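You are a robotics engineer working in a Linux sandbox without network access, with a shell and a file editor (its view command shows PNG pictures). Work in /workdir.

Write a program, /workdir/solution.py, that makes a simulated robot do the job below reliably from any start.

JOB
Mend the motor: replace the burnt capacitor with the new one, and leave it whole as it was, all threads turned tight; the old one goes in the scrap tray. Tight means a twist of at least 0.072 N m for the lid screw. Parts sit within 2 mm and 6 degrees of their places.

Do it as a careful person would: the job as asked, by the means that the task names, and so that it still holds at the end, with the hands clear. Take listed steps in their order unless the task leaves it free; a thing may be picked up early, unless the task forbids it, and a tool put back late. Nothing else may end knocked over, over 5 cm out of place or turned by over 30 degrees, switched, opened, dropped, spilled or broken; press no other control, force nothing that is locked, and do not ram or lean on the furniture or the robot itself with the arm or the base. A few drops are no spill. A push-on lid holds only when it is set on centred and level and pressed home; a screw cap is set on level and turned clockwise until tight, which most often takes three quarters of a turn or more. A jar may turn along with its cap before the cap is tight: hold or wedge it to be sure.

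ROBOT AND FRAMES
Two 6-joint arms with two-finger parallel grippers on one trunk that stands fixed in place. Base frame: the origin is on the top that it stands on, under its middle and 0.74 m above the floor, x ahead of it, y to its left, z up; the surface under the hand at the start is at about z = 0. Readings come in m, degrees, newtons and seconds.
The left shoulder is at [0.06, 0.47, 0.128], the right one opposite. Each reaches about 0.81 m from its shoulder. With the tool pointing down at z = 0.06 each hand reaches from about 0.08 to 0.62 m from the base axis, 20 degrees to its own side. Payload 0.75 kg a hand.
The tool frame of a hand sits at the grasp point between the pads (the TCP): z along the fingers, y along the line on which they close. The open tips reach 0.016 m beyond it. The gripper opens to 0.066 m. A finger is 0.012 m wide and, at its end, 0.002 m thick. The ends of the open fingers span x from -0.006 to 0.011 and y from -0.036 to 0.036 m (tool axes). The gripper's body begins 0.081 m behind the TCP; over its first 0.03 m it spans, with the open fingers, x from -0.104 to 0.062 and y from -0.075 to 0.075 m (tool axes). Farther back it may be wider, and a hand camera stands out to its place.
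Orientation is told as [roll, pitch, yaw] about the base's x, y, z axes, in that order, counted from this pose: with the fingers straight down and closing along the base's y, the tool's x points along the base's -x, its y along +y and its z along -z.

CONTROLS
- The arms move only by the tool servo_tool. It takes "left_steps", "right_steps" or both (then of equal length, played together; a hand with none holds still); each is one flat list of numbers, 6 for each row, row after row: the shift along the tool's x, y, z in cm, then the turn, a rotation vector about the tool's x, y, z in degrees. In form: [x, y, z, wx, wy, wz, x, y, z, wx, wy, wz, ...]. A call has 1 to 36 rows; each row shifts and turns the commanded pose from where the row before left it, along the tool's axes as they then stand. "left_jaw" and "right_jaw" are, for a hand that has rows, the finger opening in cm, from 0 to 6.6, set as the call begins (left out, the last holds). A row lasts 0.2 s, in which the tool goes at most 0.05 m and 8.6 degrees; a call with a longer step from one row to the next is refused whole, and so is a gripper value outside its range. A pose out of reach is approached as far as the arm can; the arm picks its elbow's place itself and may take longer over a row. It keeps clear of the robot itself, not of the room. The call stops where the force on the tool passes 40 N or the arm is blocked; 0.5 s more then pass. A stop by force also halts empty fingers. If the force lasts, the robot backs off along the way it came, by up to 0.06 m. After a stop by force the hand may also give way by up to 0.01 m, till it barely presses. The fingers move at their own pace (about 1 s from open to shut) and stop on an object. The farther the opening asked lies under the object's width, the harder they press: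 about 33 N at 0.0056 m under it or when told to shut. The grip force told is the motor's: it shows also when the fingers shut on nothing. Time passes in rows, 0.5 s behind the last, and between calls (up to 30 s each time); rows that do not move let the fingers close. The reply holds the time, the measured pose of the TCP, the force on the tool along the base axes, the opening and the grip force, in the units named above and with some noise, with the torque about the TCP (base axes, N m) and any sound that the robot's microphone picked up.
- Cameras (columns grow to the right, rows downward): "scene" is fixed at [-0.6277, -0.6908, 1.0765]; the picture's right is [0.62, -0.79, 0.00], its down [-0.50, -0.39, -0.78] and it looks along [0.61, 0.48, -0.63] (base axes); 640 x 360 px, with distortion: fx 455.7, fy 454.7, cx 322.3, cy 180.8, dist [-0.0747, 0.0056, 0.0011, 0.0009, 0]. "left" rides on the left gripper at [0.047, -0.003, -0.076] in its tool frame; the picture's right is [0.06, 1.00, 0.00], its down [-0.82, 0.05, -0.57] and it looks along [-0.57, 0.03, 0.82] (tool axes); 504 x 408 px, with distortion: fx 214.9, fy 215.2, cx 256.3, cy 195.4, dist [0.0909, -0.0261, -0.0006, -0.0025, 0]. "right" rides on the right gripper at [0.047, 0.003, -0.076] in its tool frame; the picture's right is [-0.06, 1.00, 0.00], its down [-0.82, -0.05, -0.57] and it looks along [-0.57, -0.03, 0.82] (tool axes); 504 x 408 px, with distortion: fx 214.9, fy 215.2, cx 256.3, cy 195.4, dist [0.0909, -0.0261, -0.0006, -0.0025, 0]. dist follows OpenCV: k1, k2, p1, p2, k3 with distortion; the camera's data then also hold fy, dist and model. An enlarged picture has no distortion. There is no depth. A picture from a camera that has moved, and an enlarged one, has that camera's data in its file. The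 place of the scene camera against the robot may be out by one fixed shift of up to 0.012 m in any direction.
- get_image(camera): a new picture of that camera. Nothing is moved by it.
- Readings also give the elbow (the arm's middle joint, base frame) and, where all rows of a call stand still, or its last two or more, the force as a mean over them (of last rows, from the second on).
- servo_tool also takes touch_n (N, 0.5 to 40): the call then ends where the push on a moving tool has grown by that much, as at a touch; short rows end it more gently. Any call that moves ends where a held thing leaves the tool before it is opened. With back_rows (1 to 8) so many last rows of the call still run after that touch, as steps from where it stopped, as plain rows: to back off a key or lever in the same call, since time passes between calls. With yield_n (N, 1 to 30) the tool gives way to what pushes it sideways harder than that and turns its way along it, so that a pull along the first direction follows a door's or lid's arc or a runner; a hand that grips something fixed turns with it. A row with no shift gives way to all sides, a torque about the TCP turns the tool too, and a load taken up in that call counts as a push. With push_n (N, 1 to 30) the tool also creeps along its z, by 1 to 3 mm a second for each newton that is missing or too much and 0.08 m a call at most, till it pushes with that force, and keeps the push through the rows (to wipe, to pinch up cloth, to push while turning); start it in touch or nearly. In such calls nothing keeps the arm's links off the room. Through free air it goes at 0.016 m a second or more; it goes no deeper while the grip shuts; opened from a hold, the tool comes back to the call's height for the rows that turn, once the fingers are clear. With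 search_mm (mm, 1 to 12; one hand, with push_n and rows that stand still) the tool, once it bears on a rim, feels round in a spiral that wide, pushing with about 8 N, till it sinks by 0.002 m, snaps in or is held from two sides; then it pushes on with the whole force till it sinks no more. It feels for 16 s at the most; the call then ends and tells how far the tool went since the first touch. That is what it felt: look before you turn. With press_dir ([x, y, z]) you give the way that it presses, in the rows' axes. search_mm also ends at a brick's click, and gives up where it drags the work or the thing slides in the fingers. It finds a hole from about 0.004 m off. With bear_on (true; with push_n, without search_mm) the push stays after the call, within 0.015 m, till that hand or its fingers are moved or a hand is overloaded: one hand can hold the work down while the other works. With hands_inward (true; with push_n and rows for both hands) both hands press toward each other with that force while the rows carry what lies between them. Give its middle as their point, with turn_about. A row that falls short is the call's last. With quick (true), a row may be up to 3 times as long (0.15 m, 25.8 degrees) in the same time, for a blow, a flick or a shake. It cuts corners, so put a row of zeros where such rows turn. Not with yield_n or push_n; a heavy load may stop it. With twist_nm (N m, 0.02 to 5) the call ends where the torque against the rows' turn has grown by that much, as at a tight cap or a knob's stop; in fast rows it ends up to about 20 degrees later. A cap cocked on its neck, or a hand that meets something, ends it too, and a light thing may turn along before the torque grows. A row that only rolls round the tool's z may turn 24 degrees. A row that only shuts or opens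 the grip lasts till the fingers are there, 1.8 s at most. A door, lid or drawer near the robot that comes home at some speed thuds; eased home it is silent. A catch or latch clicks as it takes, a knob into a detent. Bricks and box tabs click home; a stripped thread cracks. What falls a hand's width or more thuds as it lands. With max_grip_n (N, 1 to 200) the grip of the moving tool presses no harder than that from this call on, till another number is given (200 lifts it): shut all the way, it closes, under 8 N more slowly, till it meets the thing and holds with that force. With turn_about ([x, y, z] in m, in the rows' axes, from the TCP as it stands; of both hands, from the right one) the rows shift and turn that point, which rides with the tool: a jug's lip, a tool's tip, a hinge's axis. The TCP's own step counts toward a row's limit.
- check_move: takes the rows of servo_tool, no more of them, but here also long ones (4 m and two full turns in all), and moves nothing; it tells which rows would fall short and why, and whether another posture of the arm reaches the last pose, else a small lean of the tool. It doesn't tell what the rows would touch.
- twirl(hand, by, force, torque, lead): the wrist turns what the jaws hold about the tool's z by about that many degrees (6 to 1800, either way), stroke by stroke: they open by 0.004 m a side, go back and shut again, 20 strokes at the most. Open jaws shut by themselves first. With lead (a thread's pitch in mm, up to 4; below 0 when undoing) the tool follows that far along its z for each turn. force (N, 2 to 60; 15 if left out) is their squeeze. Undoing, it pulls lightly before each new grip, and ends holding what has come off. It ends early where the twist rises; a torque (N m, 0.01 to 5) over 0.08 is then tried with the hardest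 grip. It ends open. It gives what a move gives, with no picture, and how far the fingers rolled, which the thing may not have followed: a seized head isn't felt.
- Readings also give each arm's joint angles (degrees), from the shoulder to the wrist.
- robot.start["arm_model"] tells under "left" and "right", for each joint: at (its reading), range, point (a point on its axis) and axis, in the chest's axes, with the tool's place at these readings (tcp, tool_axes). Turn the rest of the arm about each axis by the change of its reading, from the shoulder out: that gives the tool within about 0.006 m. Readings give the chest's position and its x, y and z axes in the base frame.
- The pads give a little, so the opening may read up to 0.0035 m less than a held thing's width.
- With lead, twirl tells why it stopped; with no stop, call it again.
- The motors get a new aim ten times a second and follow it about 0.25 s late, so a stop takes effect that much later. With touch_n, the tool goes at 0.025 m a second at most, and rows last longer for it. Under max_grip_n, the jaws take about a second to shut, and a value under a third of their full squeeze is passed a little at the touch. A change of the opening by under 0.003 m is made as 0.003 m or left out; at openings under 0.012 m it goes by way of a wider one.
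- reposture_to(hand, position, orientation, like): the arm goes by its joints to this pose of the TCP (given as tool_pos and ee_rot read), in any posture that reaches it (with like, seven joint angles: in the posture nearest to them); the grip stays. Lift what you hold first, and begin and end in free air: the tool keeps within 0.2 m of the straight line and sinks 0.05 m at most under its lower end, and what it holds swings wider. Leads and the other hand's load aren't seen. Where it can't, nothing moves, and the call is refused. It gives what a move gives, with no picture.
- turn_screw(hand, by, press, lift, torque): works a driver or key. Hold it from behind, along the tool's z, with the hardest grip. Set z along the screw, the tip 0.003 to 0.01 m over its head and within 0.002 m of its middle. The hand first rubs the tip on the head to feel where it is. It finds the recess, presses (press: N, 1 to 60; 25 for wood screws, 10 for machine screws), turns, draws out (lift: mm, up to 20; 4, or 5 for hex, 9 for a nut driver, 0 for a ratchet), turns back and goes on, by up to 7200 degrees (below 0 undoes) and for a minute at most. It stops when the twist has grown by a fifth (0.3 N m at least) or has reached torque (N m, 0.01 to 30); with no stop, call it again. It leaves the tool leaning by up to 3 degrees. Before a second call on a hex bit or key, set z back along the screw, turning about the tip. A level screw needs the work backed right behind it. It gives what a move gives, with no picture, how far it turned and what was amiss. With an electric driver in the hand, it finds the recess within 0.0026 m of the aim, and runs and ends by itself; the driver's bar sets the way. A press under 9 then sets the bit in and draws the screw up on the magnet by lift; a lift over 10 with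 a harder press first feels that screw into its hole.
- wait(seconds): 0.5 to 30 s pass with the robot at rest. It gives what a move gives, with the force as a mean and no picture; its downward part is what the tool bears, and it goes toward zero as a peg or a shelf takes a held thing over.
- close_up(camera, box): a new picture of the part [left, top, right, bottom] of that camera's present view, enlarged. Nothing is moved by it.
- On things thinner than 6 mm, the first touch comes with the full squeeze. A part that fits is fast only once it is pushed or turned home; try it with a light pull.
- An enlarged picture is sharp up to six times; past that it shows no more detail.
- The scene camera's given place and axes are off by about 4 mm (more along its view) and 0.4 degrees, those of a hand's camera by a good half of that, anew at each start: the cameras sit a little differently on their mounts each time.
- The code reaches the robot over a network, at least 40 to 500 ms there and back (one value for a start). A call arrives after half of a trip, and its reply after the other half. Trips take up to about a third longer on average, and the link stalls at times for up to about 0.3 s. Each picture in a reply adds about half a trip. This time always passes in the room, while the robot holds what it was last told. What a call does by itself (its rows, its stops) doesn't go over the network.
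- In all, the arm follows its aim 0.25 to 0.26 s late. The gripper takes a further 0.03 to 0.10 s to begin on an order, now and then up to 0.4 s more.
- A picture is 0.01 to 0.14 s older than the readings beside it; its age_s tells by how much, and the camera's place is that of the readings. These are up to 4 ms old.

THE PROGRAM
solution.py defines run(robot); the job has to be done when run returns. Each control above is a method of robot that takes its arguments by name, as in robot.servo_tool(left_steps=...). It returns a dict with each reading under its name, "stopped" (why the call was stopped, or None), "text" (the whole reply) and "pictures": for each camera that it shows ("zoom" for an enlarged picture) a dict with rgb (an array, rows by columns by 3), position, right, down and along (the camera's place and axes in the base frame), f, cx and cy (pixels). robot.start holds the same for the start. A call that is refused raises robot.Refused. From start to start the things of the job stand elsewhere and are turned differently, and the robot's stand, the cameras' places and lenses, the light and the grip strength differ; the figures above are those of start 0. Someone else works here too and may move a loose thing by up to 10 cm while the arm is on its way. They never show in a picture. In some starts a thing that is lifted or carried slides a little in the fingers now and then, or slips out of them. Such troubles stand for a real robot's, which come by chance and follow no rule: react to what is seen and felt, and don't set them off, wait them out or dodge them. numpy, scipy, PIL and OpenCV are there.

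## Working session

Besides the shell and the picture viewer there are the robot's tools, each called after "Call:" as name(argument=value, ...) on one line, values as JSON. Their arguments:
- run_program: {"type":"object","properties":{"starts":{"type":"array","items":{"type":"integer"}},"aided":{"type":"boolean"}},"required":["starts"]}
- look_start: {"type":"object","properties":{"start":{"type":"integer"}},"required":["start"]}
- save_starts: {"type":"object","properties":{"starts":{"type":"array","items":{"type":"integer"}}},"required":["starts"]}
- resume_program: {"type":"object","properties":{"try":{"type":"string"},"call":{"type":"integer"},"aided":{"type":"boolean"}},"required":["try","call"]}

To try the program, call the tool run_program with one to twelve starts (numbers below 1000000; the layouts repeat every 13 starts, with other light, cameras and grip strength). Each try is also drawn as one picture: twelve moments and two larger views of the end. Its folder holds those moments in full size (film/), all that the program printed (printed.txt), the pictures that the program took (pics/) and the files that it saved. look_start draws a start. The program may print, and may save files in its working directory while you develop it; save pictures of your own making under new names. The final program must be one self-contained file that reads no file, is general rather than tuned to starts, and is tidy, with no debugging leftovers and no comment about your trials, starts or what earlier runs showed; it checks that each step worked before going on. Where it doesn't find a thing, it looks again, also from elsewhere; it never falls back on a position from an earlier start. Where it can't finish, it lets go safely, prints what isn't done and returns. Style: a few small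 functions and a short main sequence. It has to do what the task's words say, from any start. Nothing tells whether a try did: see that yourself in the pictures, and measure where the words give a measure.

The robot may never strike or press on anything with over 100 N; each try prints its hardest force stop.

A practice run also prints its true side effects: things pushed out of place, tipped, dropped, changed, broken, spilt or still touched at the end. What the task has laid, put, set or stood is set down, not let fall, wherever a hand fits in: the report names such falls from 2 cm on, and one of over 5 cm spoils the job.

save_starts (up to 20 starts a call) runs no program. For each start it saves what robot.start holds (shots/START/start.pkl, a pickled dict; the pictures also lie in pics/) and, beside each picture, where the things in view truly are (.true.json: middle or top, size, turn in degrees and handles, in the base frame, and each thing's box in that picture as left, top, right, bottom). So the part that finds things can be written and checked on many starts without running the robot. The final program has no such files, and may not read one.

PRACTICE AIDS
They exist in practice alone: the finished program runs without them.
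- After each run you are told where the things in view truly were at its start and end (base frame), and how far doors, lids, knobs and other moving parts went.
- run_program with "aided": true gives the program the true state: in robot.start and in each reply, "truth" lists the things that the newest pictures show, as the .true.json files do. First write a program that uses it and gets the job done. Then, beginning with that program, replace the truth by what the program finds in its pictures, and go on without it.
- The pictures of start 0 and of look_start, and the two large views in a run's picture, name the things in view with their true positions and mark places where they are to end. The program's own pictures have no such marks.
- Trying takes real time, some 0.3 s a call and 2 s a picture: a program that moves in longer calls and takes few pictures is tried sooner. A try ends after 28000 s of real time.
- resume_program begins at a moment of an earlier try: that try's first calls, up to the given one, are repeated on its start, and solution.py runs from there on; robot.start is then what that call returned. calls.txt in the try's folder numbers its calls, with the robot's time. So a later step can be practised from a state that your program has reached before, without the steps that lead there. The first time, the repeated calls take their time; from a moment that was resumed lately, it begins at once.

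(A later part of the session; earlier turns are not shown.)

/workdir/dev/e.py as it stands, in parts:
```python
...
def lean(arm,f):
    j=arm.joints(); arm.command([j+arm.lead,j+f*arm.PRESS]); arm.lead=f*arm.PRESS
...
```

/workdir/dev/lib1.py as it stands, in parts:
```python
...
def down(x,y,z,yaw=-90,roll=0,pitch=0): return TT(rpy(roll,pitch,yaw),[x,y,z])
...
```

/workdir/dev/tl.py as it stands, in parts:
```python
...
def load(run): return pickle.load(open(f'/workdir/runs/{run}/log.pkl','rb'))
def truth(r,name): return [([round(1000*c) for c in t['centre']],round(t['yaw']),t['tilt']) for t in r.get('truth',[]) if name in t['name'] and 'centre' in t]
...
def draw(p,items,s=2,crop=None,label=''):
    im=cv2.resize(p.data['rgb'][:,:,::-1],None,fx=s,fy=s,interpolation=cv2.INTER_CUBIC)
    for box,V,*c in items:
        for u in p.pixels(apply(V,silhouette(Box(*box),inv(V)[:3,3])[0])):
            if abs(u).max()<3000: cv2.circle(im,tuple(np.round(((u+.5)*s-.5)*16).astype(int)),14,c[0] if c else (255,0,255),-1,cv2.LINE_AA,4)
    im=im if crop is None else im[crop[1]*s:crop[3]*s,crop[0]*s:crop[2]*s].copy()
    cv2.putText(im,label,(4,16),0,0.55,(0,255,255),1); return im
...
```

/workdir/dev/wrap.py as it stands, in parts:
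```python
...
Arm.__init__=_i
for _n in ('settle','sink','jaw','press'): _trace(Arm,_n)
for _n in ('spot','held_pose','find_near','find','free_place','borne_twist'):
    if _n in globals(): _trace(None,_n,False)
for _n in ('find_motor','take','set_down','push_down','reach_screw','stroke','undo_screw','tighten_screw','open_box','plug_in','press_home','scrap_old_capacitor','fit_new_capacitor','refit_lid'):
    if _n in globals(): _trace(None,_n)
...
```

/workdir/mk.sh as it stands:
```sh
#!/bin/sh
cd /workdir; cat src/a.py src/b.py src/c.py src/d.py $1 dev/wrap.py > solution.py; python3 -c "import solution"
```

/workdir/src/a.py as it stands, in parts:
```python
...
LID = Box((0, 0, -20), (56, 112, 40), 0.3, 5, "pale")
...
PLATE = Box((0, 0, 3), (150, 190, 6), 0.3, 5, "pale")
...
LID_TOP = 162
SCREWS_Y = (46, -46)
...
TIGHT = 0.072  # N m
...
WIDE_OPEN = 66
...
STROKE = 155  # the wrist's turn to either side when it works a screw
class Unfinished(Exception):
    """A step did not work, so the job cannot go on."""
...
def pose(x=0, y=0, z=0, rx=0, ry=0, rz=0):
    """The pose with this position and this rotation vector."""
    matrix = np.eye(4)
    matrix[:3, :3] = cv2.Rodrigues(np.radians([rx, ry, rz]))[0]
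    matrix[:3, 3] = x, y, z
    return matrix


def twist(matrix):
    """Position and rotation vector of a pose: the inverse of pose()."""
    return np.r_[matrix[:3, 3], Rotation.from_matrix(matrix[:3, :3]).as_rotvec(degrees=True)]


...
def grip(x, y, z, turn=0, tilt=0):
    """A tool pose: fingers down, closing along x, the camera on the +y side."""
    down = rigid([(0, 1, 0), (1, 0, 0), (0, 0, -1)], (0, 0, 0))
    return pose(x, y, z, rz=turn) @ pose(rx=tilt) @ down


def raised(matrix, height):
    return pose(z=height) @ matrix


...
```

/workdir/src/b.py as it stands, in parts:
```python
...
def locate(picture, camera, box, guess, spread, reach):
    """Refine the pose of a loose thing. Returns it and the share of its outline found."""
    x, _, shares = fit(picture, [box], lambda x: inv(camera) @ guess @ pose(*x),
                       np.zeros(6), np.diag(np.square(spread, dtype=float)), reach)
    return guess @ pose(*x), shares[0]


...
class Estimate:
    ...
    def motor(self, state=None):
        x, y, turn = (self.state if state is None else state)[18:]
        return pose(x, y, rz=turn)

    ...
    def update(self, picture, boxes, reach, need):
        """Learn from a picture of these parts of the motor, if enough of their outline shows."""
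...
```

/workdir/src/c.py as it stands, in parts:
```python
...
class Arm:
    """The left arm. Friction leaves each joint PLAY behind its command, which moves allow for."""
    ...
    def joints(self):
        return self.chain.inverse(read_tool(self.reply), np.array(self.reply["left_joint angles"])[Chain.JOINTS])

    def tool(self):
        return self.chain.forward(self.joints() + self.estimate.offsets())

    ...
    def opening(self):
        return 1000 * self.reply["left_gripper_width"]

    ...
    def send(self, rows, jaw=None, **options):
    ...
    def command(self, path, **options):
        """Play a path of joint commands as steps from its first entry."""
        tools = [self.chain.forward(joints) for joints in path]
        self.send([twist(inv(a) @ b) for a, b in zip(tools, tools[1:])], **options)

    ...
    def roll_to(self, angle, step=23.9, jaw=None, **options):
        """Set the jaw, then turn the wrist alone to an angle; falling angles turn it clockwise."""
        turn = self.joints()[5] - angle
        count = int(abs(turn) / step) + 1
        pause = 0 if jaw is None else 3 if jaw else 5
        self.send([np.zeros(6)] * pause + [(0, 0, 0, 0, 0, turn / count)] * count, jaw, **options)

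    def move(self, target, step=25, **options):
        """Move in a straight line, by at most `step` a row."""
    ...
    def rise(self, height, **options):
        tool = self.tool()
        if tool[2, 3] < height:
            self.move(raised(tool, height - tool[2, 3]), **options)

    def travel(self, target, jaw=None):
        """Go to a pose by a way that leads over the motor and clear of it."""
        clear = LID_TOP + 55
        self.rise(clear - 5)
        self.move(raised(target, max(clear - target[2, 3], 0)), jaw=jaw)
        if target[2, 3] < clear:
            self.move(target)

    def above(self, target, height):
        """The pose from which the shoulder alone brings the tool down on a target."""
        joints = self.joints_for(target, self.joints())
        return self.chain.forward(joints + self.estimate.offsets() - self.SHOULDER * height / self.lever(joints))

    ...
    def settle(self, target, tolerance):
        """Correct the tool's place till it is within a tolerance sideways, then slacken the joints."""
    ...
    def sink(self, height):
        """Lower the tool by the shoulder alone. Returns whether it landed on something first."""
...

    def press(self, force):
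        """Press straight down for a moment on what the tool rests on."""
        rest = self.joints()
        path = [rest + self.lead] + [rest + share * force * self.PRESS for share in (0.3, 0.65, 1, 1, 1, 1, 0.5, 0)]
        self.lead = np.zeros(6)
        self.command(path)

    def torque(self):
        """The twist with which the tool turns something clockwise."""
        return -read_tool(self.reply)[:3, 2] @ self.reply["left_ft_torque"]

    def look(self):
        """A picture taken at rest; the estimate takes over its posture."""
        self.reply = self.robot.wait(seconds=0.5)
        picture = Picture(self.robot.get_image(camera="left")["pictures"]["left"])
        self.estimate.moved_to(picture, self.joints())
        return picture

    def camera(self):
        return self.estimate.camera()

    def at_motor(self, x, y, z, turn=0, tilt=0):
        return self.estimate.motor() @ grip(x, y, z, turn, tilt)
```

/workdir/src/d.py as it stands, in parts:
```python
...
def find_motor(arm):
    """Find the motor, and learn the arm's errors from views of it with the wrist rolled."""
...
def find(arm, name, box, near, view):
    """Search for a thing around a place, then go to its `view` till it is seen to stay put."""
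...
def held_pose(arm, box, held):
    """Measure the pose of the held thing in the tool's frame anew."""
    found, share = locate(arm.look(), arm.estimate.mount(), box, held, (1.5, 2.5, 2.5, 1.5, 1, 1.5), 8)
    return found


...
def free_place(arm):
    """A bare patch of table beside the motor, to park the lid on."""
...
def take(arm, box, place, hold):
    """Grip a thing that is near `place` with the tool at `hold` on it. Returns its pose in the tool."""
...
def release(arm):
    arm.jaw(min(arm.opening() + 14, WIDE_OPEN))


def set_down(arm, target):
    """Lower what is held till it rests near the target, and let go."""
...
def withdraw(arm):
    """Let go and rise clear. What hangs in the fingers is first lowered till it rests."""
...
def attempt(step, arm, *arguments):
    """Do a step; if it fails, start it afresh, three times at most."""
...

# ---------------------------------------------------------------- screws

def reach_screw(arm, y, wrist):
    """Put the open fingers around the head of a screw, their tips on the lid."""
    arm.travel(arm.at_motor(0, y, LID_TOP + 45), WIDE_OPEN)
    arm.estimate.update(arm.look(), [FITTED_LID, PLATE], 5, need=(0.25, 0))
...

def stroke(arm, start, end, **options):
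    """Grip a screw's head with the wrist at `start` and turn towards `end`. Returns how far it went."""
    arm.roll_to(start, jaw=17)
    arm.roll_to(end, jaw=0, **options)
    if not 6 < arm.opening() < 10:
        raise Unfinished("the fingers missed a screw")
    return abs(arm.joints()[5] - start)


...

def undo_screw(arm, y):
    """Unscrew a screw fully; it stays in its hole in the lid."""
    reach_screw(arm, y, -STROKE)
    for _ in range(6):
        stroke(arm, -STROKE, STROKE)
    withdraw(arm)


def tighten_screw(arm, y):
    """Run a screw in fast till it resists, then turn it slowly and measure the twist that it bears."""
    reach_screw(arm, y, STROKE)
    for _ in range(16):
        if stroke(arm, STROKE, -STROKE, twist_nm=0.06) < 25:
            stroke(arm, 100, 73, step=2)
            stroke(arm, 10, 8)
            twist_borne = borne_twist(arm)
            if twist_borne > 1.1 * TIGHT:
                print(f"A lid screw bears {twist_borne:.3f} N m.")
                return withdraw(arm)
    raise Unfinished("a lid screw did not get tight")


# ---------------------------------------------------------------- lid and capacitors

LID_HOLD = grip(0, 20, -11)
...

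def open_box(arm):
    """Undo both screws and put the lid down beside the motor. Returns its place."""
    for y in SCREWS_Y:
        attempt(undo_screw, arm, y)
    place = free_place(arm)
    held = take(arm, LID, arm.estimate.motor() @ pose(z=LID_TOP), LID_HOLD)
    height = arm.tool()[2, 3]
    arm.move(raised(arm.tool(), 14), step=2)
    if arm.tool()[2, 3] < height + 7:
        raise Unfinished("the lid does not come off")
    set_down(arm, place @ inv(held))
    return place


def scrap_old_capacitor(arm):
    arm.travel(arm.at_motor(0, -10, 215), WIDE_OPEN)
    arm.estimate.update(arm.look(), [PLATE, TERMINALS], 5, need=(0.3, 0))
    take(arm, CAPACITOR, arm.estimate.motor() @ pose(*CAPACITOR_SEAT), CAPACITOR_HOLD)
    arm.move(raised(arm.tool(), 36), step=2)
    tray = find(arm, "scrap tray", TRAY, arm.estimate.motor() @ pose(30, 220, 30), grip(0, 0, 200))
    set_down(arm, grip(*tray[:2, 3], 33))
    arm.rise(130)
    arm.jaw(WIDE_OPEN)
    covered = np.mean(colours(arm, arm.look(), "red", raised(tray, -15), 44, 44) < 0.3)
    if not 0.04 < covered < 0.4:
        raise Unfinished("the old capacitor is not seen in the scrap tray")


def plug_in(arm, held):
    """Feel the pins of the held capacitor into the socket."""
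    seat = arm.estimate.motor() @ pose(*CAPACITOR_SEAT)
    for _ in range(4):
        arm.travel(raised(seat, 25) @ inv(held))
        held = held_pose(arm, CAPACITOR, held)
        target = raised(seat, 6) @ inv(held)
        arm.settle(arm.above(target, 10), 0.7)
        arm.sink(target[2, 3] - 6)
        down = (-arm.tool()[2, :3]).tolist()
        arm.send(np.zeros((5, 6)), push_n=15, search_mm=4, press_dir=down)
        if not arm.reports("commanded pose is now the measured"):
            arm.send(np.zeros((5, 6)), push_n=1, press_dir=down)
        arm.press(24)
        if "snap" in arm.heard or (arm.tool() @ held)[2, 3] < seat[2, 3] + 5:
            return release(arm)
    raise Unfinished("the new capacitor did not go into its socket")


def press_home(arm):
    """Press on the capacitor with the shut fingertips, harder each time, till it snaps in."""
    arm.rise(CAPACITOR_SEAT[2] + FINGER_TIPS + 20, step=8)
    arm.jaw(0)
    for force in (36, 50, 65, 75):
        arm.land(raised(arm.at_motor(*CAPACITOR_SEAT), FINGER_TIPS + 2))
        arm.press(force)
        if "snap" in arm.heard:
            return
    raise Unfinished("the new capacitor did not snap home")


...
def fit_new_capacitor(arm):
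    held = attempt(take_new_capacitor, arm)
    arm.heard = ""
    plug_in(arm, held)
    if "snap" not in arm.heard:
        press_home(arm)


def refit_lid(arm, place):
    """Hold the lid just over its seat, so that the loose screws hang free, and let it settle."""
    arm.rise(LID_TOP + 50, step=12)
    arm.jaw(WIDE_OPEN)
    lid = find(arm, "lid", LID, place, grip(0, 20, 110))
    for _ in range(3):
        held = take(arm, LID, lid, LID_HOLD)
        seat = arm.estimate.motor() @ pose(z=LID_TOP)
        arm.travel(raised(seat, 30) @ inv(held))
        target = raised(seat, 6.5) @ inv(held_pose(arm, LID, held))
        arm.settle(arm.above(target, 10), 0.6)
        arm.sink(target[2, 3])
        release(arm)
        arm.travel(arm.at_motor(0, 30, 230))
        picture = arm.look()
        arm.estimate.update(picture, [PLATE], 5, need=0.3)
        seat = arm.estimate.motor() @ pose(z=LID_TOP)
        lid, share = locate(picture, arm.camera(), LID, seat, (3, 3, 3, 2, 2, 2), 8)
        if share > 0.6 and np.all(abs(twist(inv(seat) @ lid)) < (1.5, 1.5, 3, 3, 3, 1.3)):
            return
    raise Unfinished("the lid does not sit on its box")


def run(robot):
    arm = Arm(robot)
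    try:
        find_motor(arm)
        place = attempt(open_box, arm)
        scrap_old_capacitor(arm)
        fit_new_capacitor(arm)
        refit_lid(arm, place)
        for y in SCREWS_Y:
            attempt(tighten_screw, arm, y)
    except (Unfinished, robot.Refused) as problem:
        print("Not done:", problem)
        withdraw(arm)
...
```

```bash
cd /workdir && python3 - <<'E'
s=open('src/c.py').read()
a=s.index('    def press(self, force):'); b=s.index('    def torque(self):')
s=s[:a]+'''    def lean(self, force):
        """Press straight down with this force on what the tool rests on."""
        rest = self.joints()
        path = np.linspace(rest + self.lead, rest + force * self.PRESS, 4)
        self.lead = force * self.PRESS
        self.command(path)

'''+s[b:]
open('src/c.py','w').write(s)
s=open('src/d.py').read()
a=s.index('def stroke('); b=s.index('def undo_screw')
s=s[:a]+'''def check_grip(arm):
    if not 6 < arm.opening() < 10:
        raise Unfinished("the fingers missed a screw")


def stroke(arm, start, end, **options):
    """Grip a screw's head with the wrist at `start` and turn towards `end`. Returns how far it went."""
    arm.roll_to(start, jaw=17)
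    arm.roll_to(end, jaw=0, **options)
    check_grip(arm)
    return abs(arm.joints()[5] - start)


def wrench(arm, start):
    """Turn a screw on in short steps while the fingers slip on it. Returns the twist that it bears."""
    arm.roll_to(start, jaw=17)
    arm.lean(7)
    arm.roll_to(start - 4, jaw=0, step=2)
    twists = []
    for _ in range(16):
        arm.send((0, 0, 0, 0, 0, 1.5))
        twists.append(arm.torque())
    check_grip(arm)
    arm.lean(2)
    return np.mean(twists) - RUBBING


'''+s[b:]
a=s.index('def tighten_screw('); b=s.index('# ---------------------------------------------------------------- lid and')
s=s[:a]+'''def tighten_screw(arm, y):
    """Run a screw in fast till it resists, then turn it slowly till it bears the full twist."""
    reach_screw(arm, y, STROKE)
    for _ in range(20):
        if stroke(arm, STROKE, -STROKE, twist_nm=0.06) < 25 and wrench(arm, 100) > TIGHT / 2.5:
            borne = np.mean([wrench(arm, start) for start in (10, -80)])
            if borne < TIGHT:
                break
            print(f"A lid screw bears {borne:.3f} N m.")
            return withdraw(arm)
    raise Unfinished("a lid screw is not tight")


'''+s[b:]
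a=s.index('def open_box('); b=s.index('def scrap_old_capacitor')
s=s[:a]+'''def undo_screws(arm):
    for y in SCREWS_Y:
        attempt(undo_screw, arm, y)


def look_at_lid(arm):
    """The pose of the lid on the motor, or None if it is not there."""
    arm.travel(arm.at_motor(0, 30, 230), WIDE_OPEN)
    picture = arm.look()
    arm.estimate.update(picture, [PLATE], 5, need=0.3)
    lid, share = locate(picture, arm.camera(), LID, arm.estimate.motor() @ pose(z=LID_TOP), (4, 4, 4, 3, 3, 3), 10)
    return lid if share > 0.55 else None


def park_lid(arm, place):
    """Lift the lid with its loose screws off the motor and put it down."""
    lid = look_at_lid(arm)
    if lid is None:
        return
    held = take(arm, LID, lid, LID_HOLD)
    height = arm.tool()[2, 3]
    arm.move(raised(arm.tool(), 14), step=2)
    if arm.tool()[2, 3] < height + 7:
        withdraw(arm)
        undo_screws(arm)
        raise Unfinished("the lid did not come off")
    set_down(arm, place @ inv(held))


'''+s[b:]
s=s.replace('''        arm.press(24)
''','''        arm.lean(24)
        arm.lean(0)
''').replace('''        arm.press(force)
''','''        arm.lean(force)
        arm.lean(0)
''')
a=s.index('def refit_lid(')
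s=s[:a]+'''def refit_lid(arm, place):
    """Hold the lid just over its seat, so that the loose screws hang free, and let it settle."""
    lid = look_at_lid(arm)
    if lid is None:
        lid = find(arm, "lid", LID, place, grip(0, 20, 110))
    held = take(arm, LID, lid, LID_HOLD)
    seat = arm.estimate.motor() @ pose(z=LID_TOP)
    arm.move(raised(arm.tool(), 14), step=3)
    arm.travel(raised(seat, 30) @ inv(held))
    target = raised(seat, 6.5) @ inv(held_pose(arm, LID, held))
    arm.settle(arm.above(target, 10), 0.6)
    arm.sink(target[2, 3])
    release(arm)
    lid = look_at_lid(arm)
    if lid is None or np.any(abs(twist(inv(seat) @ lid)) > (1.7, 1.7, 3, 3, 3, 1.3)):
        raise Unfinished("the lid does not sit on its box")


def run(robot):
    arm = Arm(robot)
    try:
        find_motor(arm)
        undo_screws(arm)
        place = free_place(arm)
        attempt(park_lid, arm, place)
        scrap_old_capacitor(arm)
        fit_new_capacitor(arm)
        attempt(refit_lid, arm, place)
        for y in SCREWS_Y:
            attempt(tighten_screw, arm, y)
    except (Unfinished, robot.Refused) as problem:
        print("Not done:", problem)
        withdraw(arm)
    arm.rise(280)
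'''
s=s.replace('''# ---------------------------------------------------------------- screws
''','''# ---------------------------------------------------------------- screws

RUBBING = 0.015  # N m: the friction of the wrist, and of the fingertips on the lid

''')
s=s.replace('''    if "snap" not in arm.heard:
        press_home(arm)
''','''    if "snap" not in arm.heard:
        press_home(arm)
    withdraw(arm)
''')
open('src/d.py','w').write(s)
s=open('dev/wrap.py').read()
s=s.replace(",'press')",")").replace("'borne_twist'","'wrench','look_at_lid'").replace("'open_box',","'park_lid',")
open('dev/wrap.py','w').write(s)
E
./mk.sh; for s in 212 220 215; do grep -E "colours red|plug_in|press|snap|first touch" runs/038_start$s/notes.txt | cut -c1-150; done; grep -h "colours red" runs/038*/notes.txt | wc -l
```

```text
#280 colours red [0.14 0.15 0.16 0.36 0.4  0.47 0.5 ] <0.3: 0.15
#326    TEXT the left tool went since the first touch: [-0.0006, 0.0014, -0.0035]
#328    TEXT heard: snap
#328 press (1)  t645 [ -0.7  11.1 147.4] [-13.2  -0.7   0.8] F[3.6, -0.5, 1.8] w18.8
#329 plug_in (19)  t646 [ -5.1  11.  147.4] [-13.    0.    0.7] F[-0.5, 1.0, 0.3] w32.8
#135 colours red [0.11 0.12 0.2  0.35 0.39 0.44 0.47] <0.3: 0.12
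#170    TEXT the left tool went since the first touch: [-0.0023, 0.0042, -0.0041]
#172    TEXT heard: snap
#172 press (1)  t282 [ -1.3  11.7 150.1] [-12.8  -0.7  -0.1] F[7.0, -12.2, -7.3] w18.9
#173 plug_in (16)  t283 [ -5.2  13.4 149.3] [-12.3   0.2  -0.1] F[1.2, -4.1, -0.4] w32.9
#142 colours red [0.11 0.12 0.14 0.33 0.39 0.46 0.48] <0.3: 0.17
#179    TEXT the left tool went since the first touch: [-0.0018, 0.0042, -0.0044] | stopped in row 5 (left hand): it sank and bears again, or is held 
#180 press (1)  t309 [ -1.   10.9 151.5] [-15.    0.2  -0.1] F[0.5, -0.7, -4.8] w18.8
#181 plug_in (15)  t310 [ -0.6  11.  151.5] [-14.9   0.1  -0.2] F[-0.8, 0.1, 0.2] w32.8
#191    TEXT heard: snap
#191 press (1)  t323 [ -0.7  12.9 172.8] [0.4 0.  0. ] F[0.1, 2.7, -2.2] w0.0
#191 press_home (10)  t323 [ -0.7  12.9 172.8] [0.4 0.  0. ] F[0.1, 2.7, -2.2] w0.0
3
```

Call:
run_program(starts=[300,301,302,303,304,305,306,307,308,309,310,311], aided=true)

```text
start 300: the program ran to its end; ended at 650 s after 434 calls; force stops 0; side effects: none; picture: runs/042_start300/film.png
truly, at the start (base frame, m): terminal box lid middle [0.14, 0.1, 0.142], turned -90.0 degrees; new capacitor middle [0.156, -0.083, 0.034], turned -90.0 degrees; scrap top [0.2, 0.377, 0.004], turned -113.0 degrees; leaflet middle [0.405, 0.369, 0.133], turned -90.0 degrees; scrap tray middle [0.2, 0.377, 0.015], turned -113.0 degrees; returned motor middle [0.14, 0.092, 0.072], turned -90.0 degrees
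truly, at the end (base frame, m): terminal box lid middle [0.14, 0.101, 0.142], turned -90.0 degrees; lid screw middle [0.14, 0.054, 0.149], turned -50.0 degrees; burnt capacitor middle [0.222, 0.385, 0.014], turned -91.0 degrees; scrap top [0.2, 0.377, 0.004], turned -113.0 degrees; returned motor middle [0.14, 0.092, 0.072], turned -90.0 degrees; stubby screwdriver middle [0.064, -0.149, 0.017], turned 89.0 degrees; scrap tray middle [0.2, 0.377, 0.015], turned -113.0 degrees; leaflet middle [0.405, 0.369, 0.133], turned -90.0 degrees
A lid screw bears 0.094 N m.
A lid screw bears 0.101 N m.

start 301: the program ran to its end; ended at 653 s after 466 calls; force stops 0; side effects: none; picture: runs/042_start301/film.png
truly, at the start (base frame, m): terminal box lid middle [0.14, 0.1, 0.142], turned -90.0 degrees; new capacitor middle [0.156, -0.083, 0.034], turned -90.0 degrees; scrap top [0.09, 0.293, 0.004], turned -81.0 degrees; leaflet middle [0.378, 0.391, 0.133], turned -103.0 degrees; scrap tray middle [0.09, 0.293, 0.015], turned -81.0 degrees; returned motor middle [0.14, 0.092, 0.072], turned -90.0 degrees
truly, at the end (base frame, m): terminal box lid middle [0.14, 0.1, 0.142], turned -90.0 degrees; lid screw middle [0.14, 0.054, 0.149], turned -40.0 degrees; burnt capacitor middle [0.063, 0.3, 0.014], turned -90.0 degrees; scrap top [0.09, 0.293, 0.004], turned -81.0 degrees; returned motor middle [0.14, 0.092, 0.072], turned -90.0 degrees; stubby screwdriver middle [0.011, -0.123, 0.017], turned 67.0 degrees; scrap tray middle [0.09, 0.293, 0.015], turned -81.0 degrees
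refit_lid: the lid does not sit on its box; trying again
A lid screw bears 0.087 N m.
A lid screw bears 0.075 N m.

start 302: the program ran to its end; ended at 714 s after 521 calls; force stops 0; side effects: none; picture: runs/042_start302/film.png
truly, at the start (base frame, m): terminal box lid middle [0.14, 0.1, 0.142], turned -90.0 degrees; new capacitor middle [0.156, -0.083, 0.034], turned -90.0 degrees; scrap top [0.273, 0.29, 0.004], turned -59.0 degrees; leaflet middle [0.469, 0.287, 0.133], turned -89.0 degrees; scrap tray middle [0.273, 0.29, 0.015], turned -59.0 degrees
truly, at the end (base frame, m): terminal box lid middle [0.14, 0.101, 0.142], turned -90.0 degrees; lid screw middle [0.14, 0.054, 0.149], turned -26.0 degrees; scrap top [0.273, 0.29, 0.004], turned -59.0 degrees; returned motor middle [0.14, 0.092, 0.072], turned -90.0 degrees; stubby screwdriver middle [-0.044, -0.109, 0.017], turned 71.0 degrees; scrap tray middle [0.273, 0.29, 0.015], turned -59.0 degrees; leaflet middle [0.469, 0.287, 0.133], turned -89.0 degrees
park_lid: a part slipped out of the fingers; trying again
tighten_screw: a lid screw is not tight; trying again
A lid screw bears 0.099 N m.
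A lid screw bears 0.085 N m.

start 303: the program ran to its end; ended at 669 s after 460 calls; force stops 1, the hardest at 41 N; side effects: none; picture: runs/042_start303/film.png
truly, at the start (base frame, m): terminal box lid middle [0.14, 0.05, 0.142], turned -90.0 degrees; new capacitor middle [0.156, -0.133, 0.034], turned -90.0 degrees; scrap top [0.12, 0.258, 0.004], turned -49.0 degrees; leaflet middle [0.429, 0.317, 0.133], turned -76.0 degrees; returned motor middle [0.14, 0.042, 0.072], turned -90.0 degrees; scrap tray middle [0.12, 0.258, 0.015], turned -49.0 degrees
truly, at the end (base frame, m): terminal box lid middle [0.14, 0.05, 0.142], turned -90.0 degrees; lid screw middle [0.14, 0.004, 0.149], turned -17.0 degrees; burnt capacitor middle [0.121, 0.263, 0.021], turned -93.0 degrees; scrap top [0.12, 0.258, 0.004], turned -49.0 degrees; returned motor middle [0.14, 0.042, 0.072], turned -90.0 degrees; stubby screwdriver middle [0.058, -0.123, 0.017], turned 85.0 degrees; scrap tray middle [0.12, 0.258, 0.015], turned -49.0 degrees
undo_screw: a part slipped out of the fingers; trying again
A lid screw bears 0.073 N m.
A lid screw bears 0.077 N m.

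start 304: the program ran to its end; ended at 335 s after 234 calls; force stops 2, the hardest at 54 N; side effects: none; picture: runs/042_start304/film.png
truly, at the start (base frame, m): terminal box lid middle [0.14, 0.1, 0.142], turned -90.0 degrees; new capacitor middle [0.156, -0.083, 0.034], turned -90.0 degrees; scrap top [0.037, 0.287, 0.004], turned -117.0 degrees; leaflet middle [0.334, 0.425, 0.133], turned -88.0 degrees; returned motor middle [0.14, 0.092, 0.072], turned -90.0 degrees
truly, at the end (base frame, m): terminal box lid middle [0.286, 0.015, 0.02], turned -90.0 degrees; new capacitor middle [0.122, 0.117, 0.136], turned -90.0 degrees; lid screw middle [0.287, 0.06, 0.027], turned -54.0 degrees; burnt capacitor middle [0.016, 0.294, 0.014], turned -98.0 degrees; scrap top [0.037, 0.287, 0.004], turned -117.0 degrees; returned motor middle [0.14, 0.092, 0.072], turned -90.0 degrees; scrap tray middle [0.037, 0.287, 0.015], turned -117.0 degrees; stubby screwdriver middle [-0.041, -0.114, 0.017], turned 88.0 degrees; leaflet middle [0.334, 0.425, 0.133], turned -88.0 degrees
Not done: the new capacitor did not snap home

start 305: the program ran to its end; ended at 596 s after 414 calls; force stops 0; side effects: none; picture: runs/042_start305/film.png
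truly, at the start (base frame, m): terminal box lid middle [0.14, 0.1, 0.142], turned -90.0 degrees; new capacitor middle [0.156, -0.083, 0.034], turned -90.0 degrees; scrap top [0.194, 0.303, 0.004], turned -80.0 degrees; leaflet middle [0.417, 0.333, 0.133], turned -94.0 degrees; scrap tray middle [0.194, 0.303, 0.015], turned -80.0 degrees; returned motor middle [0.14, 0.092, 0.072], turned -90.0 degrees
truly, at the end (base frame, m): terminal box lid middle [0.14, 0.1, 0.142], turned -90.0 degrees; lid screw middle [0.14, 0.054, 0.149], turned -64.0 degrees; burnt capacitor middle [0.216, 0.309, 0.014], turned -94.0 degrees; scrap top [0.194, 0.303, 0.004], turned -80.0 degrees; returned motor middle [0.14, 0.092, 0.072], turned -90.0 degrees; stubby screwdriver middle [0.031, -0.157, 0.017], turned 110.0 degrees; scrap tray middle [0.194, 0.303, 0.015], turned -80.0 degrees; leaflet middle [0.417, 0.333, 0.133], turned -94.0 degrees
A lid screw bears 0.075 N m.
A lid screw bears 0.087 N m.

start 306: the program ran to its end; ended at 664 s after 441 calls; force stops 0; side effects: none; picture: runs/042_start306/film.png
truly, at the start (base frame, m): terminal box lid middle [0.14, 0.1, 0.142], turned -90.0 degrees; new capacitor middle [0.156, -0.083, 0.034], turned -90.0 degrees; scrap top [0.209, 0.351, 0.004], turned -100.0 degrees; leaflet middle [0.436, 0.286, 0.133], turned -82.0 degrees; scrap tray middle [0.209, 0.351, 0.015], turned -100.0 degrees; returned motor middle [0.14, 0.092, 0.072], turned -90.0 degrees
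truly, at the end (base frame, m): terminal box lid middle [0.14, 0.1, 0.142], turned -90.0 degrees; lid screw middle [0.14, 0.054, 0.149], turned -88.0 degrees; returned motor middle [0.14, 0.092, 0.072], turned -90.0 degrees; stubby screwdriver middle [0.05, -0.101, 0.017], turned 84.0 degrees; scrap tray middle [0.209, 0.351, 0.015], turned -100.0 degrees; leaflet middle [0.436, 0.286, 0.133], turned -82.0 degrees
undo_screw: the fingers missed a screw; trying again
A lid screw bears 0.083 N m.
A lid screw bears 0.084 N m.

start 307: the program ran to its end; ended at 764 s after 543 calls; force stops 0; side effects: none; picture: runs/042_start307/film.png
truly, at the start (base frame, m): terminal box lid middle [0.14, 0.1, 0.142], turned -90.0 degrees; new capacitor middle [0.156, -0.083, 0.034], turned -90.0 degrees; scrap top [0.176, 0.309, 0.004], turned -87.0 degrees; leaflet middle [0.364, 0.444, 0.133], turned -94.0 degrees; scrap tray middle [0.176, 0.309, 0.015], turned -87.0 degrees; returned motor middle [0.14, 0.092, 0.072], turned -90.0 degrees
truly, at the end (base frame, m): terminal box lid middle [0.14, 0.1, 0.142], turned -90.0 degrees; lid screw middle [0.14, 0.054, 0.149], turned 26.0 degrees; burnt capacitor middle [0.149, 0.317, 0.014], turned -87.0 degrees; scrap top [0.176, 0.309, 0.004], turned -87.0 degrees; returned motor middle [0.14, 0.092, 0.072], turned -90.0 degrees; stubby screwdriver middle [-0.021, -0.127, 0.017], turned 93.0 degrees; scrap tray middle [0.176, 0.309, 0.015], turned -87.0 degrees
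refit_lid: the lid does not sit on its box; trying again
A lid screw bears 0.094 N m.
tighten_screw: a lid screw is not tight; trying again
A lid screw bears 0.083 N m.

start 308: the program ran to its end; ended at 633 s after 431 calls; force stops 0; side effects: none; picture: runs/042_start308/film.png
truly, at the start (base frame, m): terminal box lid middle [0.14, 0.1, 0.142], turned -90.0 degrees; new capacitor middle [0.156, -0.083, 0.034], turned -90.0 degrees; scrap top [0.261, 0.341, 0.004], turned -82.0 degrees; leaflet middle [0.461, 0.28, 0.133], turned -84.0 degrees; scrap tray middle [0.261, 0.341, 0.015], turned -82.0 degrees; returned motor middle [0.14, 0.092, 0.072], turned -90.0 degrees
truly, at the end (base frame, m): terminal box lid middle [0.14, 0.101, 0.142], turned -90.0 degrees; lid screw middle [0.14, 0.054, 0.149], turned -80.0 degrees; burnt capacitor middle [0.26, 0.348, 0.021], turned -89.0 degrees; scrap top [0.261, 0.341, 0.004], turned -82.0 degrees; returned motor middle [0.14, 0.092, 0.072], turned -90.0 degrees; stubby screwdriver middle [-0.027, -0.136, 0.017], turned 91.0 degrees; scrap tray middle [0.261, 0.341, 0.015], turned -82.0 degrees; leaflet middle [0.461, 0.28, 0.133], turned -84.0 degrees
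A lid screw bears 0.082 N m.
A lid screw bears 0.081 N m.

start 309: the program ran to its end; ended at 651 s after 434 calls; force stops 0; side effects: none; picture: runs/042_start309/film.png
truly, at the start (base frame, m): terminal box lid middle [0.14, 0.05, 0.142], turned -90.0 degrees; new capacitor middle [0.156, -0.133, 0.034], turned -90.0 degrees; scrap top [0.141, 0.243, 0.004], turned -90.0 degrees; leaflet middle [0.355, 0.374, 0.133], turned -87.0 degrees; returned motor middle [0.14, 0.042, 0.072], turned -90.0 degrees; scrap tray middle [0.141, 0.243, 0.015], turned -90.0 degrees
truly, at the end (base frame, m): terminal box lid middle [0.14, 0.05, 0.142], turned -90.0 degrees; lid screw middle [0.14, 0.004, 0.149], turned -58.0 degrees; burnt capacitor middle [0.163, 0.252, 0.014], turned -91.0 degrees; scrap top [0.141, 0.243, 0.004], turned -90.0 degrees; returned motor middle [0.14, 0.042, 0.072], turned -90.0 degrees; stubby screwdriver middle [0.025, -0.15, 0.017], turned 100.0 degrees; scrap tray middle [0.141, 0.243, 0.015], turned -90.0 degrees
park_lid: something is in the way of a part that is set down; trying again
A lid screw bears 0.082 N m.
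A lid screw bears 0.090 N m.

start 310: the program ran to its end; ended at 714 s after 435 calls; force stops 0; side effects: none; picture: runs/042_start310/film.png
truly, at the start (base frame, m): terminal box lid middle [0.14, 0.1, 0.142], turned -90.0 degrees; new capacitor middle [0.156, -0.083, 0.034], turned -90.0 degrees; scrap top [0.252, 0.365, 0.004], turned -83.0 degrees; leaflet middle [0.471, 0.328, 0.133], turned -88.0 degrees; scrap tray middle [0.252, 0.365, 0.015], turned -83.0 degrees; returned motor middle [0.14, 0.092, 0.072], turned -90.0 degrees
truly, at the end (base frame, m): terminal box lid middle [0.14, 0.101, 0.142], turned -90.0 degrees; lid screw middle [0.14, 0.054, 0.149], turned -87.0 degrees; burnt capacitor middle [0.278, 0.372, 0.014], turned -86.0 degrees; scrap top [0.252, 0.365, 0.004], turned -83.0 degrees; returned motor middle [0.14, 0.092, 0.072], turned -90.0 degrees; stubby screwdriver middle [0.043, -0.111, 0.017], turned 110.0 degrees; scrap tray middle [0.252, 0.365, 0.015], turned -83.0 degrees
A lid screw bears 0.085 N m.
A lid screw bears 0.084 N m.

start 311: the program ran to its end; ended at 630 s after 419 calls; force stops 0; side effects: none; picture: runs/042_start311/film.png
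truly, at the start (base frame, m): terminal box lid middle [0.14, 0.1, 0.142], turned -90.0 degrees; new capacitor middle [0.156, -0.083, 0.034], turned -90.0 degrees; scrap top [0.069, 0.292, 0.004], turned -97.0 degrees; leaflet middle [0.363, 0.442, 0.133], turned -91.0 degrees; scrap tray middle [0.069, 0.292, 0.015], turned -97.0 degrees; returned motor middle [0.14, 0.092, 0.072], turned -90.0 degrees
truly, at the end (base frame, m): terminal box lid middle [0.14, 0.101, 0.142], turned -90.0 degrees; lid screw middle [0.14, 0.054, 0.149], turned -38.0 degrees; burnt capacitor middle [0.043, 0.301, 0.014], turned -89.0 degrees; scrap top [0.069, 0.292, 0.004], turned -97.0 degrees; returned motor middle [0.14, 0.092, 0.072], turned -90.0 degrees; stubby screwdriver middle [0.033, -0.117, 0.017], turned 49.0 degrees; scrap tray middle [0.069, 0.292, 0.015], turned -97.0 degrees
A lid screw bears 0.079 N m.
A lid screw bears 0.073 N m.
```

```bash
cd /workdir; grep -A40 " scrap_old" runs/042_start304/notes.txt | cut -c1-200 | head -42; python3 - <<'E'
exec(open('/workdir/dev/tl.py').read())
L,E=load('042_start304'); last=None
for i in range(150,len(L)):
    r=L[i][2]; t=truth(r,'new cap')
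    if t and t!=last and 't' in r: print(i,t,r['left_force'],end='; '); last=t
E
```

```text
#143 scrap_old_capacitor (37)  t230 [-103.3  189.5  136.3] [-0.9  0.  -1.1] F[0.6, -1.1, -1.3] w65.8
#144 jaw (1)  t231 [-103.3  189.4  136.4] [-0.9  0.  -1.1] F[0.7, -1.4, -0.9] w65.8
#149   fit [20] [1.] moved [ 0.4 -1.3 -0.3 -0.   0.1  5.6]
#149   fit [20] [1.] moved [ 0.1 -2.3 -0.2 -0.   0.  -8.6]
#149   fit [20] [1.] moved [-0.8 -1.4 -0.1 -0.   0.2 19.9]
#149   fit [20] [0.34] moved [ 1.6 -5.2  0.  -0.  -0.  -1.4]
#149   fit [20] [0.13] moved [ 0.9 -0.9  0.5  0.  -0.  -0.2]
#149   fit [20] [0.16] moved [-2.6 -3.  -0.2 -0.  -0.  -4.1]
#149   fit [20] [0.1] moved [ 0.  -4.   0.1 -0.  -0.  -0.1]
#149   fit [20] [0.29] moved [ 2.3 -2.6 -1.3  0.  -0.1 10.7]
#149   fit [20] [0.11] moved [-4.2  1.7  0.4 -0.  -0.  -0.4]
#149   fit [20] [0.09] moved [-8.1 -0.2  1.  -0.   0.  -0.9]
#149 spot (0) ([168.1 -80.6  49.7  -0.    0.1   0.6] 1.000) 
#149 find (5) [168.1 -80.6  50.    0.    0.    0.6] 
#154   fit [20] [1.] moved [ 0.2 -0.1 -0.2  0.   0.   0.1]
#157 settle (3)  t247 [  15.4 -190.2   72.9] [-14.6  -0.2  -0.2] F[-1.5, 1.4, 2.0] w65.8
#164 sink (7) False t252 [  15.  -187.8   45.3] [-12.    0.2  -0.1] F[0.1, -0.1, 1.0] w65.8
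#165 jaw (1)  t254 [  15.2 -187.7   45.4] [-12.    0.1  -0.1] F[0.0, 2.4, -0.1] w18.8
#165 take (16) [   2.5   -0.3   -5.  -120.7 -121.2   12.7] t254 [  15.2 -187.7   45.4] [-12.    0.1  -0.1] F[0.0, 2.4, -0.1] w18.8
#171   fit [20] [0.76] moved [-0.3  2.8  1.9  0.5 -0.2  0.5]
#171 held_pose (2) [   4.9   -0.6   -7.5 -121.1 -120.5   13.5] 
#173 settle (2)  t264 [ -0.2   9.6 167.8] [-13.9  -0.1  -0. ] F[1.6, -2.6, -1.2] w18.8
#177 sink (4) True t268 [ -0.4   8.4 157. ] [-12.7   0.4   0.1] F[0.0, -0.2, -0.7] w18.8
#178    TEXT the left tool went since the first touch: [-0.009, 0.0038, -0.0073] | stopped in row 5 (left hand): it sank and bears again, or is held from two sides; the commanded pose is now the measu
#181 jaw (1)  t282 [ -9.9  11.8 149.7] [-14.3   0.2  -0.1] F[0.3, -1.2, 1.0] w32.8
#181 plug_in (15)  t282 [ -9.9  11.8 149.7] [-14.3   0.2  -0.1] F[0.3, -1.2, 1.0] w32.8
#183 jaw (1)  t285 [ -9.6  12.9 192.5] [-14.2  -0.1   0.1] F[0.8, -1.4, -1.4] w0.0
#185 settle (1)  t287 [ -0.2  15.5 183.7] [-1.5 -0.3  0.1] F[-0.6, 1.9, -0.4] w0.0
#191 sink (6) False t292 [  0.3  12.8 163.8] [ 1.4  0.5 -0. ] F[0.0, -1.5, -0.2] w0.0
#201 settle (7)  t302 [ -0.3  14.6 181.2] [-1.   0.   0.1] F[-0.5, 2.9, 0.1] w0.0
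#206 sink (5) False t306 [  1.   12.5 164.8] [1.4 0.4 0.1] F[-0.8, 1.6, -1.0] w0.0
#212 settle (3)  t312 [ -0.4  14.7 180.3] [-1.1 -0.4 -0.3] F[0.2, 2.7, -2.0] w0.0
#218 sink (6) False t317 [ -0.2  13.  164.3] [ 1.6  0.3 -0.2] F[0.4, 1.5, -0.4] w0.0
#219    TEXT stopped in row 3 (left hand): the force on the tool passed its limit at 54 N (the readings are from after the stop); the commanded pose is now the measured one
#222 settle (1)  t323 [ -0.4  15.2 184.2] [-1.8 -0.4  0.1] F[1.0, -3.2, -0.2] w0.0
#228 sink (6) False t327 [  0.1  13.1 165.2] [1.2 0.3 0.2] F[0.0, 0.8, -1.0] w0.0
#229    TEXT stopped in row 3 (left hand): the force on the tool passed its limit at 54 N (the readings are from after the stop); the commanded pose is now the measured one
#231 jaw (1)  t331 [  4.8  16.9 146.1] [4.5 0.1 0.6] F[4.9, -1.1, 2.7] w13.3
#234 state [  0.01  -0.1    0.23  -1.55  -1.81  -2.53  -0.     0.     0.    -0.    -0.    -0.    -0.29   0.95   0.17  -0.11   0.18   0.18 150.22 103.26   0.97]
150 [([156, -83, 34], -90, 0)] [-1.2, 8.2, -3.3]; 165 [([156, -83, 34], -90, 1)] [0.0, 2.4, -0.1]; 166 [([156, -82, 52], -90, 1)] [0.9, 0.8, -2.9]; 167 [([155, -80, 206], -90, 1)] [-1.9, 8.6, -3.9]; 168 [([141, 114, 209], -90, 1)] [0.6, -4.9, 2.4]; 169 [([141, 115, 166], -90, 1)] [0.7, 0.4, 0.3]; 170 [([141, 115, 164], -90, 1)] [-0.5, 0.1, 0.7]; 172 [([140, 113, 158], -90, 2)] [1.0, -4.8, 0.6]; 174 [([140, 113, 154], -90, 2)] [0.8, -0.4, 1.0]; 175 [([139, 112, 148], -90, 1)] [-0.8, 0.3, 1.4]; 176 [([139, 112, 147], -90, 1)] [-1.4, 4.6, 11.1]; 178 [([130, 116, 140], -90, 0)] [0.7, -0.5, 0.6]; 179 [([130, 115, 140], -90, 0)] [0.0, 3.9, 26.5]; 181 [([126, 115, 138], -90, 16)] [0.3, -1.2, 1.0]; 182 [([122, 116, 136], -90, 34)] [0.4, -0.2, -1.5]; 231 [([122, 116, 137], -89, 33)] [4.9, -1.1, 2.7];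 232 [([122, 117, 136], -90, 34)] [0.2, -0.5, -3.1]; 
```

```bash
cd /workdir && cat > dev/cap.py <<'E'
exec(open('/workdir/dev/tl.py').read())
import re,os
def vec(s): return np.array(s.split(),float)
R=[]
for d in sorted(sum([glob.glob('runs/%s_*'%a) for a in sys.argv[1:]],[])):
    N=open(d+'/notes.txt').read().split('\n'); L,E=load(d[5:])
    k=[i for i,l in enumerate(N) if 'held_pose' in l and 'fit [20]' in N[i-1]]
    if not k: continue
    k=k[0]; tk=[l for l in N[:k] if ' take (' in l][-1]
    h0=pose(*vec(re.findall(r'\[(.*?)\]',tk)[0])); h1=pose(*vec(re.findall(r'\[(.*?)\]',N[k])[0]))
    l=[l for l in N[k:] if ' settle ' in l][0]; i=int(re.match(r'#(\d+)',l)[1]); p,r=map(vec,re.findall(r'\[(.*?)\]',l)[:2])
    T=pose(*p,*r)@grip(0,0,0); y0=truth(L[0][2],'box lid')[0][0][1]
    t=np.array(truth(L[i][2],'new cap')[0][0])-[140,y0,0]
    e0,e1=[(T@h@[0,0,-16,1])[:3]-t for h in (h0,h1)]
    l=[l for l in N[k:] if ' sink ' in l][0]; i=int(re.match(r'#(\d+)',l)[1]); t2=np.array(truth(L[i][2],'new cap')[0][0])-[140,y0+14,140]
    ft=[re.findall(r'first touch: (\[.*?\])',l) for l in N[k:] if 'first touch' in l]
    print(d[5:],'take err',e0.round(1),'in-hand err',e1.round(1),re.findall(r'\] \[(.*?)\]',N[k-1])[0],'landed at',t2,ft[0] if ft else ''); R.append(np.r_[e0,e1,t2])
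print(np.mean(R,0),np.std(R,0))
E
python3 dev/cap.py 036 038 042
```

```text
036_start210 take err [-0.4 -0.   0.2] in-hand err [-1.1 -0.9 -0.3] 0.93 landed at [0 0 4] ['[0.0001, 0.0007, -0.0011]']
036_start212 take err [ 0.6 -0.6 -1.4] in-hand err [ 0.1  0.  -0.3] 0.88 landed at [0 1 5] ['[-0.0005, 0.0004, -0.0023]']
036_start213 take err [ 0.5 -0.2 -0. ] in-hand err [ 0.  -0.7 -0.1] 0.9 landed at [0 0 4] ['[-0.0002, 0.0018, -0.0014]']
036_start214 take err [ 0.7 -0.7 -0.7] in-hand err [-0.2  1.3  1.8] 0.67 landed at [ 0 -2  7] ['[-0.0007, 0.0037, -0.0033]']
036_start215 take err [-1.2 -0.4 -0.3] in-hand err [-1.5  2.6  1.6] 0.73 landed at [ 0 -1  7] ['[-0.0002, 0.0025, -0.0038]']
036_start216 take err [-0.2 -0.6 -1.4] in-hand err [-1.  -1.7 -0.9] 0.81 landed at [0 0 5] ['[-0.0002, -0.0001, -0.0052]']
036_start217 take err [-0.8 -0.1 -0.6] in-hand err [-0.9 -0.  -0.2] 0.92 landed at [0 0 6] ['[-0.0004, 0.0013, -0.0032]']
036_start218 take err [ 1.2 -0.5 -0. ] in-hand err [ 1.6 -1.3 -0.3] 0.9 landed at [0 0 5] ['[0.0, 0.0004, -0.0023]']
036_start219 take err [-0.2  0.1 -0.9] in-hand err [0.4 2.8 1.6] 0.67 landed at [-2 -2  7] ['[0.0014, 0.0036, -0.0072]']
036_start220 take err [-0.2 -1.5 -0.3] in-hand err [ 0.2 -0.1 -2. ] 0.79 landed at [0 0 6] ['[-0.0003, 0.0001, -0.0035]']
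036_start221 take err [-0.1 -0.8 -0.7] in-hand err [-0.5 -1.8 -0.6] 0.85 landed at [0 0 4] ['[-0.0004, 0.0002, -0.0016]']
038_start212 take err [ 0.4 -1.1 -0.7] in-hand err [-0.3 -0.7  0.2] 0.95 landed at [0 0 6] ['[-0.0006, 0.0014, -0.0035]']
038_start215 take err [-0.  -0.9 -0.7] in-hand err [-1.7  2.3  1. ] 0.72 landed at [ 1 -3  7] ['[-0.0018, 0.0042, -0.0044]']
038_start220 take err [-0.8 -0.6 -1.9] in-hand err [-0.9  3.2  0.3] 0.75 landed at [ 1 -3  7] ['[-0.0023, 0.0042, -0.0041]']
042_start300 take err [ 1.  -0.4 -0.2] in-hand err [ 0.2 -0.7 -0.1] 0.86 landed at [0 0 4] ['[-0.0004, 0.0005, -0.0016]']
042_start301 take err [-0.4 -0.4 -0.7] in-hand err [-0.4 -0.9  1. ] 0.64 landed at [0 0 6] ['[-0.0003, 0.0011, -0.0038]']
042_start302 take err [-1.   0.2  2.5] in-hand err [-1.1  1.7  2.8] 0.86 landed at [0 0 7] ['[-0.0003, 0.0029, -0.0041]']
042_start303 take err [ 0.5  0.  -0.4] in-hand err [-0.1 -0.  -0.1] 0.95 landed at [0 0 5] ['[-0.0007, -0.001, -0.0037]']
042_start304 take err [-0.5 -0.3 -1.9] in-hand err [-0.7  2.8 -0.1] 0.76 landed at [-1 -2  7] ['[-0.009, 0.0038, -0.0073]']
042_start305 take err [ 0.9 -0.2 -0.7] in-hand err [ 1.2 -0.2  0.7] 0.81 landed at [0 0 7] ['[-0.0001, 0.0008, -0.0038]']
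042_start306 take err [-2.5 -0.3  4.4] in-hand err [-2.1  1.9  3.4] 0.86 landed at [ 2 -2  7] ['[-0.002, 0.0028, -0.0051]']
042_start307 take err [-0.5  0.1 -0.4] in-hand err [-0.9  0.3 -0.2] 0.85 landed at [0 0 3] ['[-0.0005, 0.001, -0.0018]']
042_start308 take err [-0.4  0.  -0.6] in-hand err [-0.9  3.7  1.5] 0.72 landed at [ 2 -4  7] ['[-0.0018, 0.005, -0.007]']
042_start309 take err [-0.   0.1 -0. ] in-hand err [ 0.6 -0.   1. ] 0.76 landed at [ 0 -1  7] ['[0.0006, 0.0013, -0.0039]']
042_start310 take err [-0.1 -0.9 -0.5] in-hand err [-0.8  0.7  1.6] 0.75 landed at [ 1 -1  7] ['[-0.0038, 0.0025, -0.0004]']
042_start311 take err [-1.5 -0.5 -2.2] in-hand err [-0.7  2.7  0.5] 0.82 landed at [-1 -3  7] ['[0.0007, 0.0037, -0.004]']
[-0.19 -0.4  -0.39 -0.43  0.66  0.53  0.12 -0.88  5.92] [0.81 0.41 1.29 0.82 1.61 1.16 0.8  1.28 1.27]
```

```bash
cd /workdir && python3 - <<'E'
exec(open('/workdir/dev/tl.py').read())
import re
ims=[]
for s in (304,308,311,303,306,310):
    run=f'042_start{s}'; N=open(f'runs/{run}/notes.txt').read().split('\n')
    k=[i for i,l in enumerate(N) if 'held_pose' in l and 'fit [20]' in N[i-1]][0]; i=int(re.match(r'#(\d+)',N[k])[1])
    L,E=load(run); e=[e for e in E if e[0]==i][0]
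    ims.append(draw(picture(run,L,i),[(e[1][0],e[2],(255,255,0)),(e[1][0],e[3])],3,(180,120,335,290),run[-3:]))
cv2.imwrite('v/a.png',np.vstack([np.hstack(ims[:3]),np.hstack(ims[3:])]))
E
```

```text
(no output)
```

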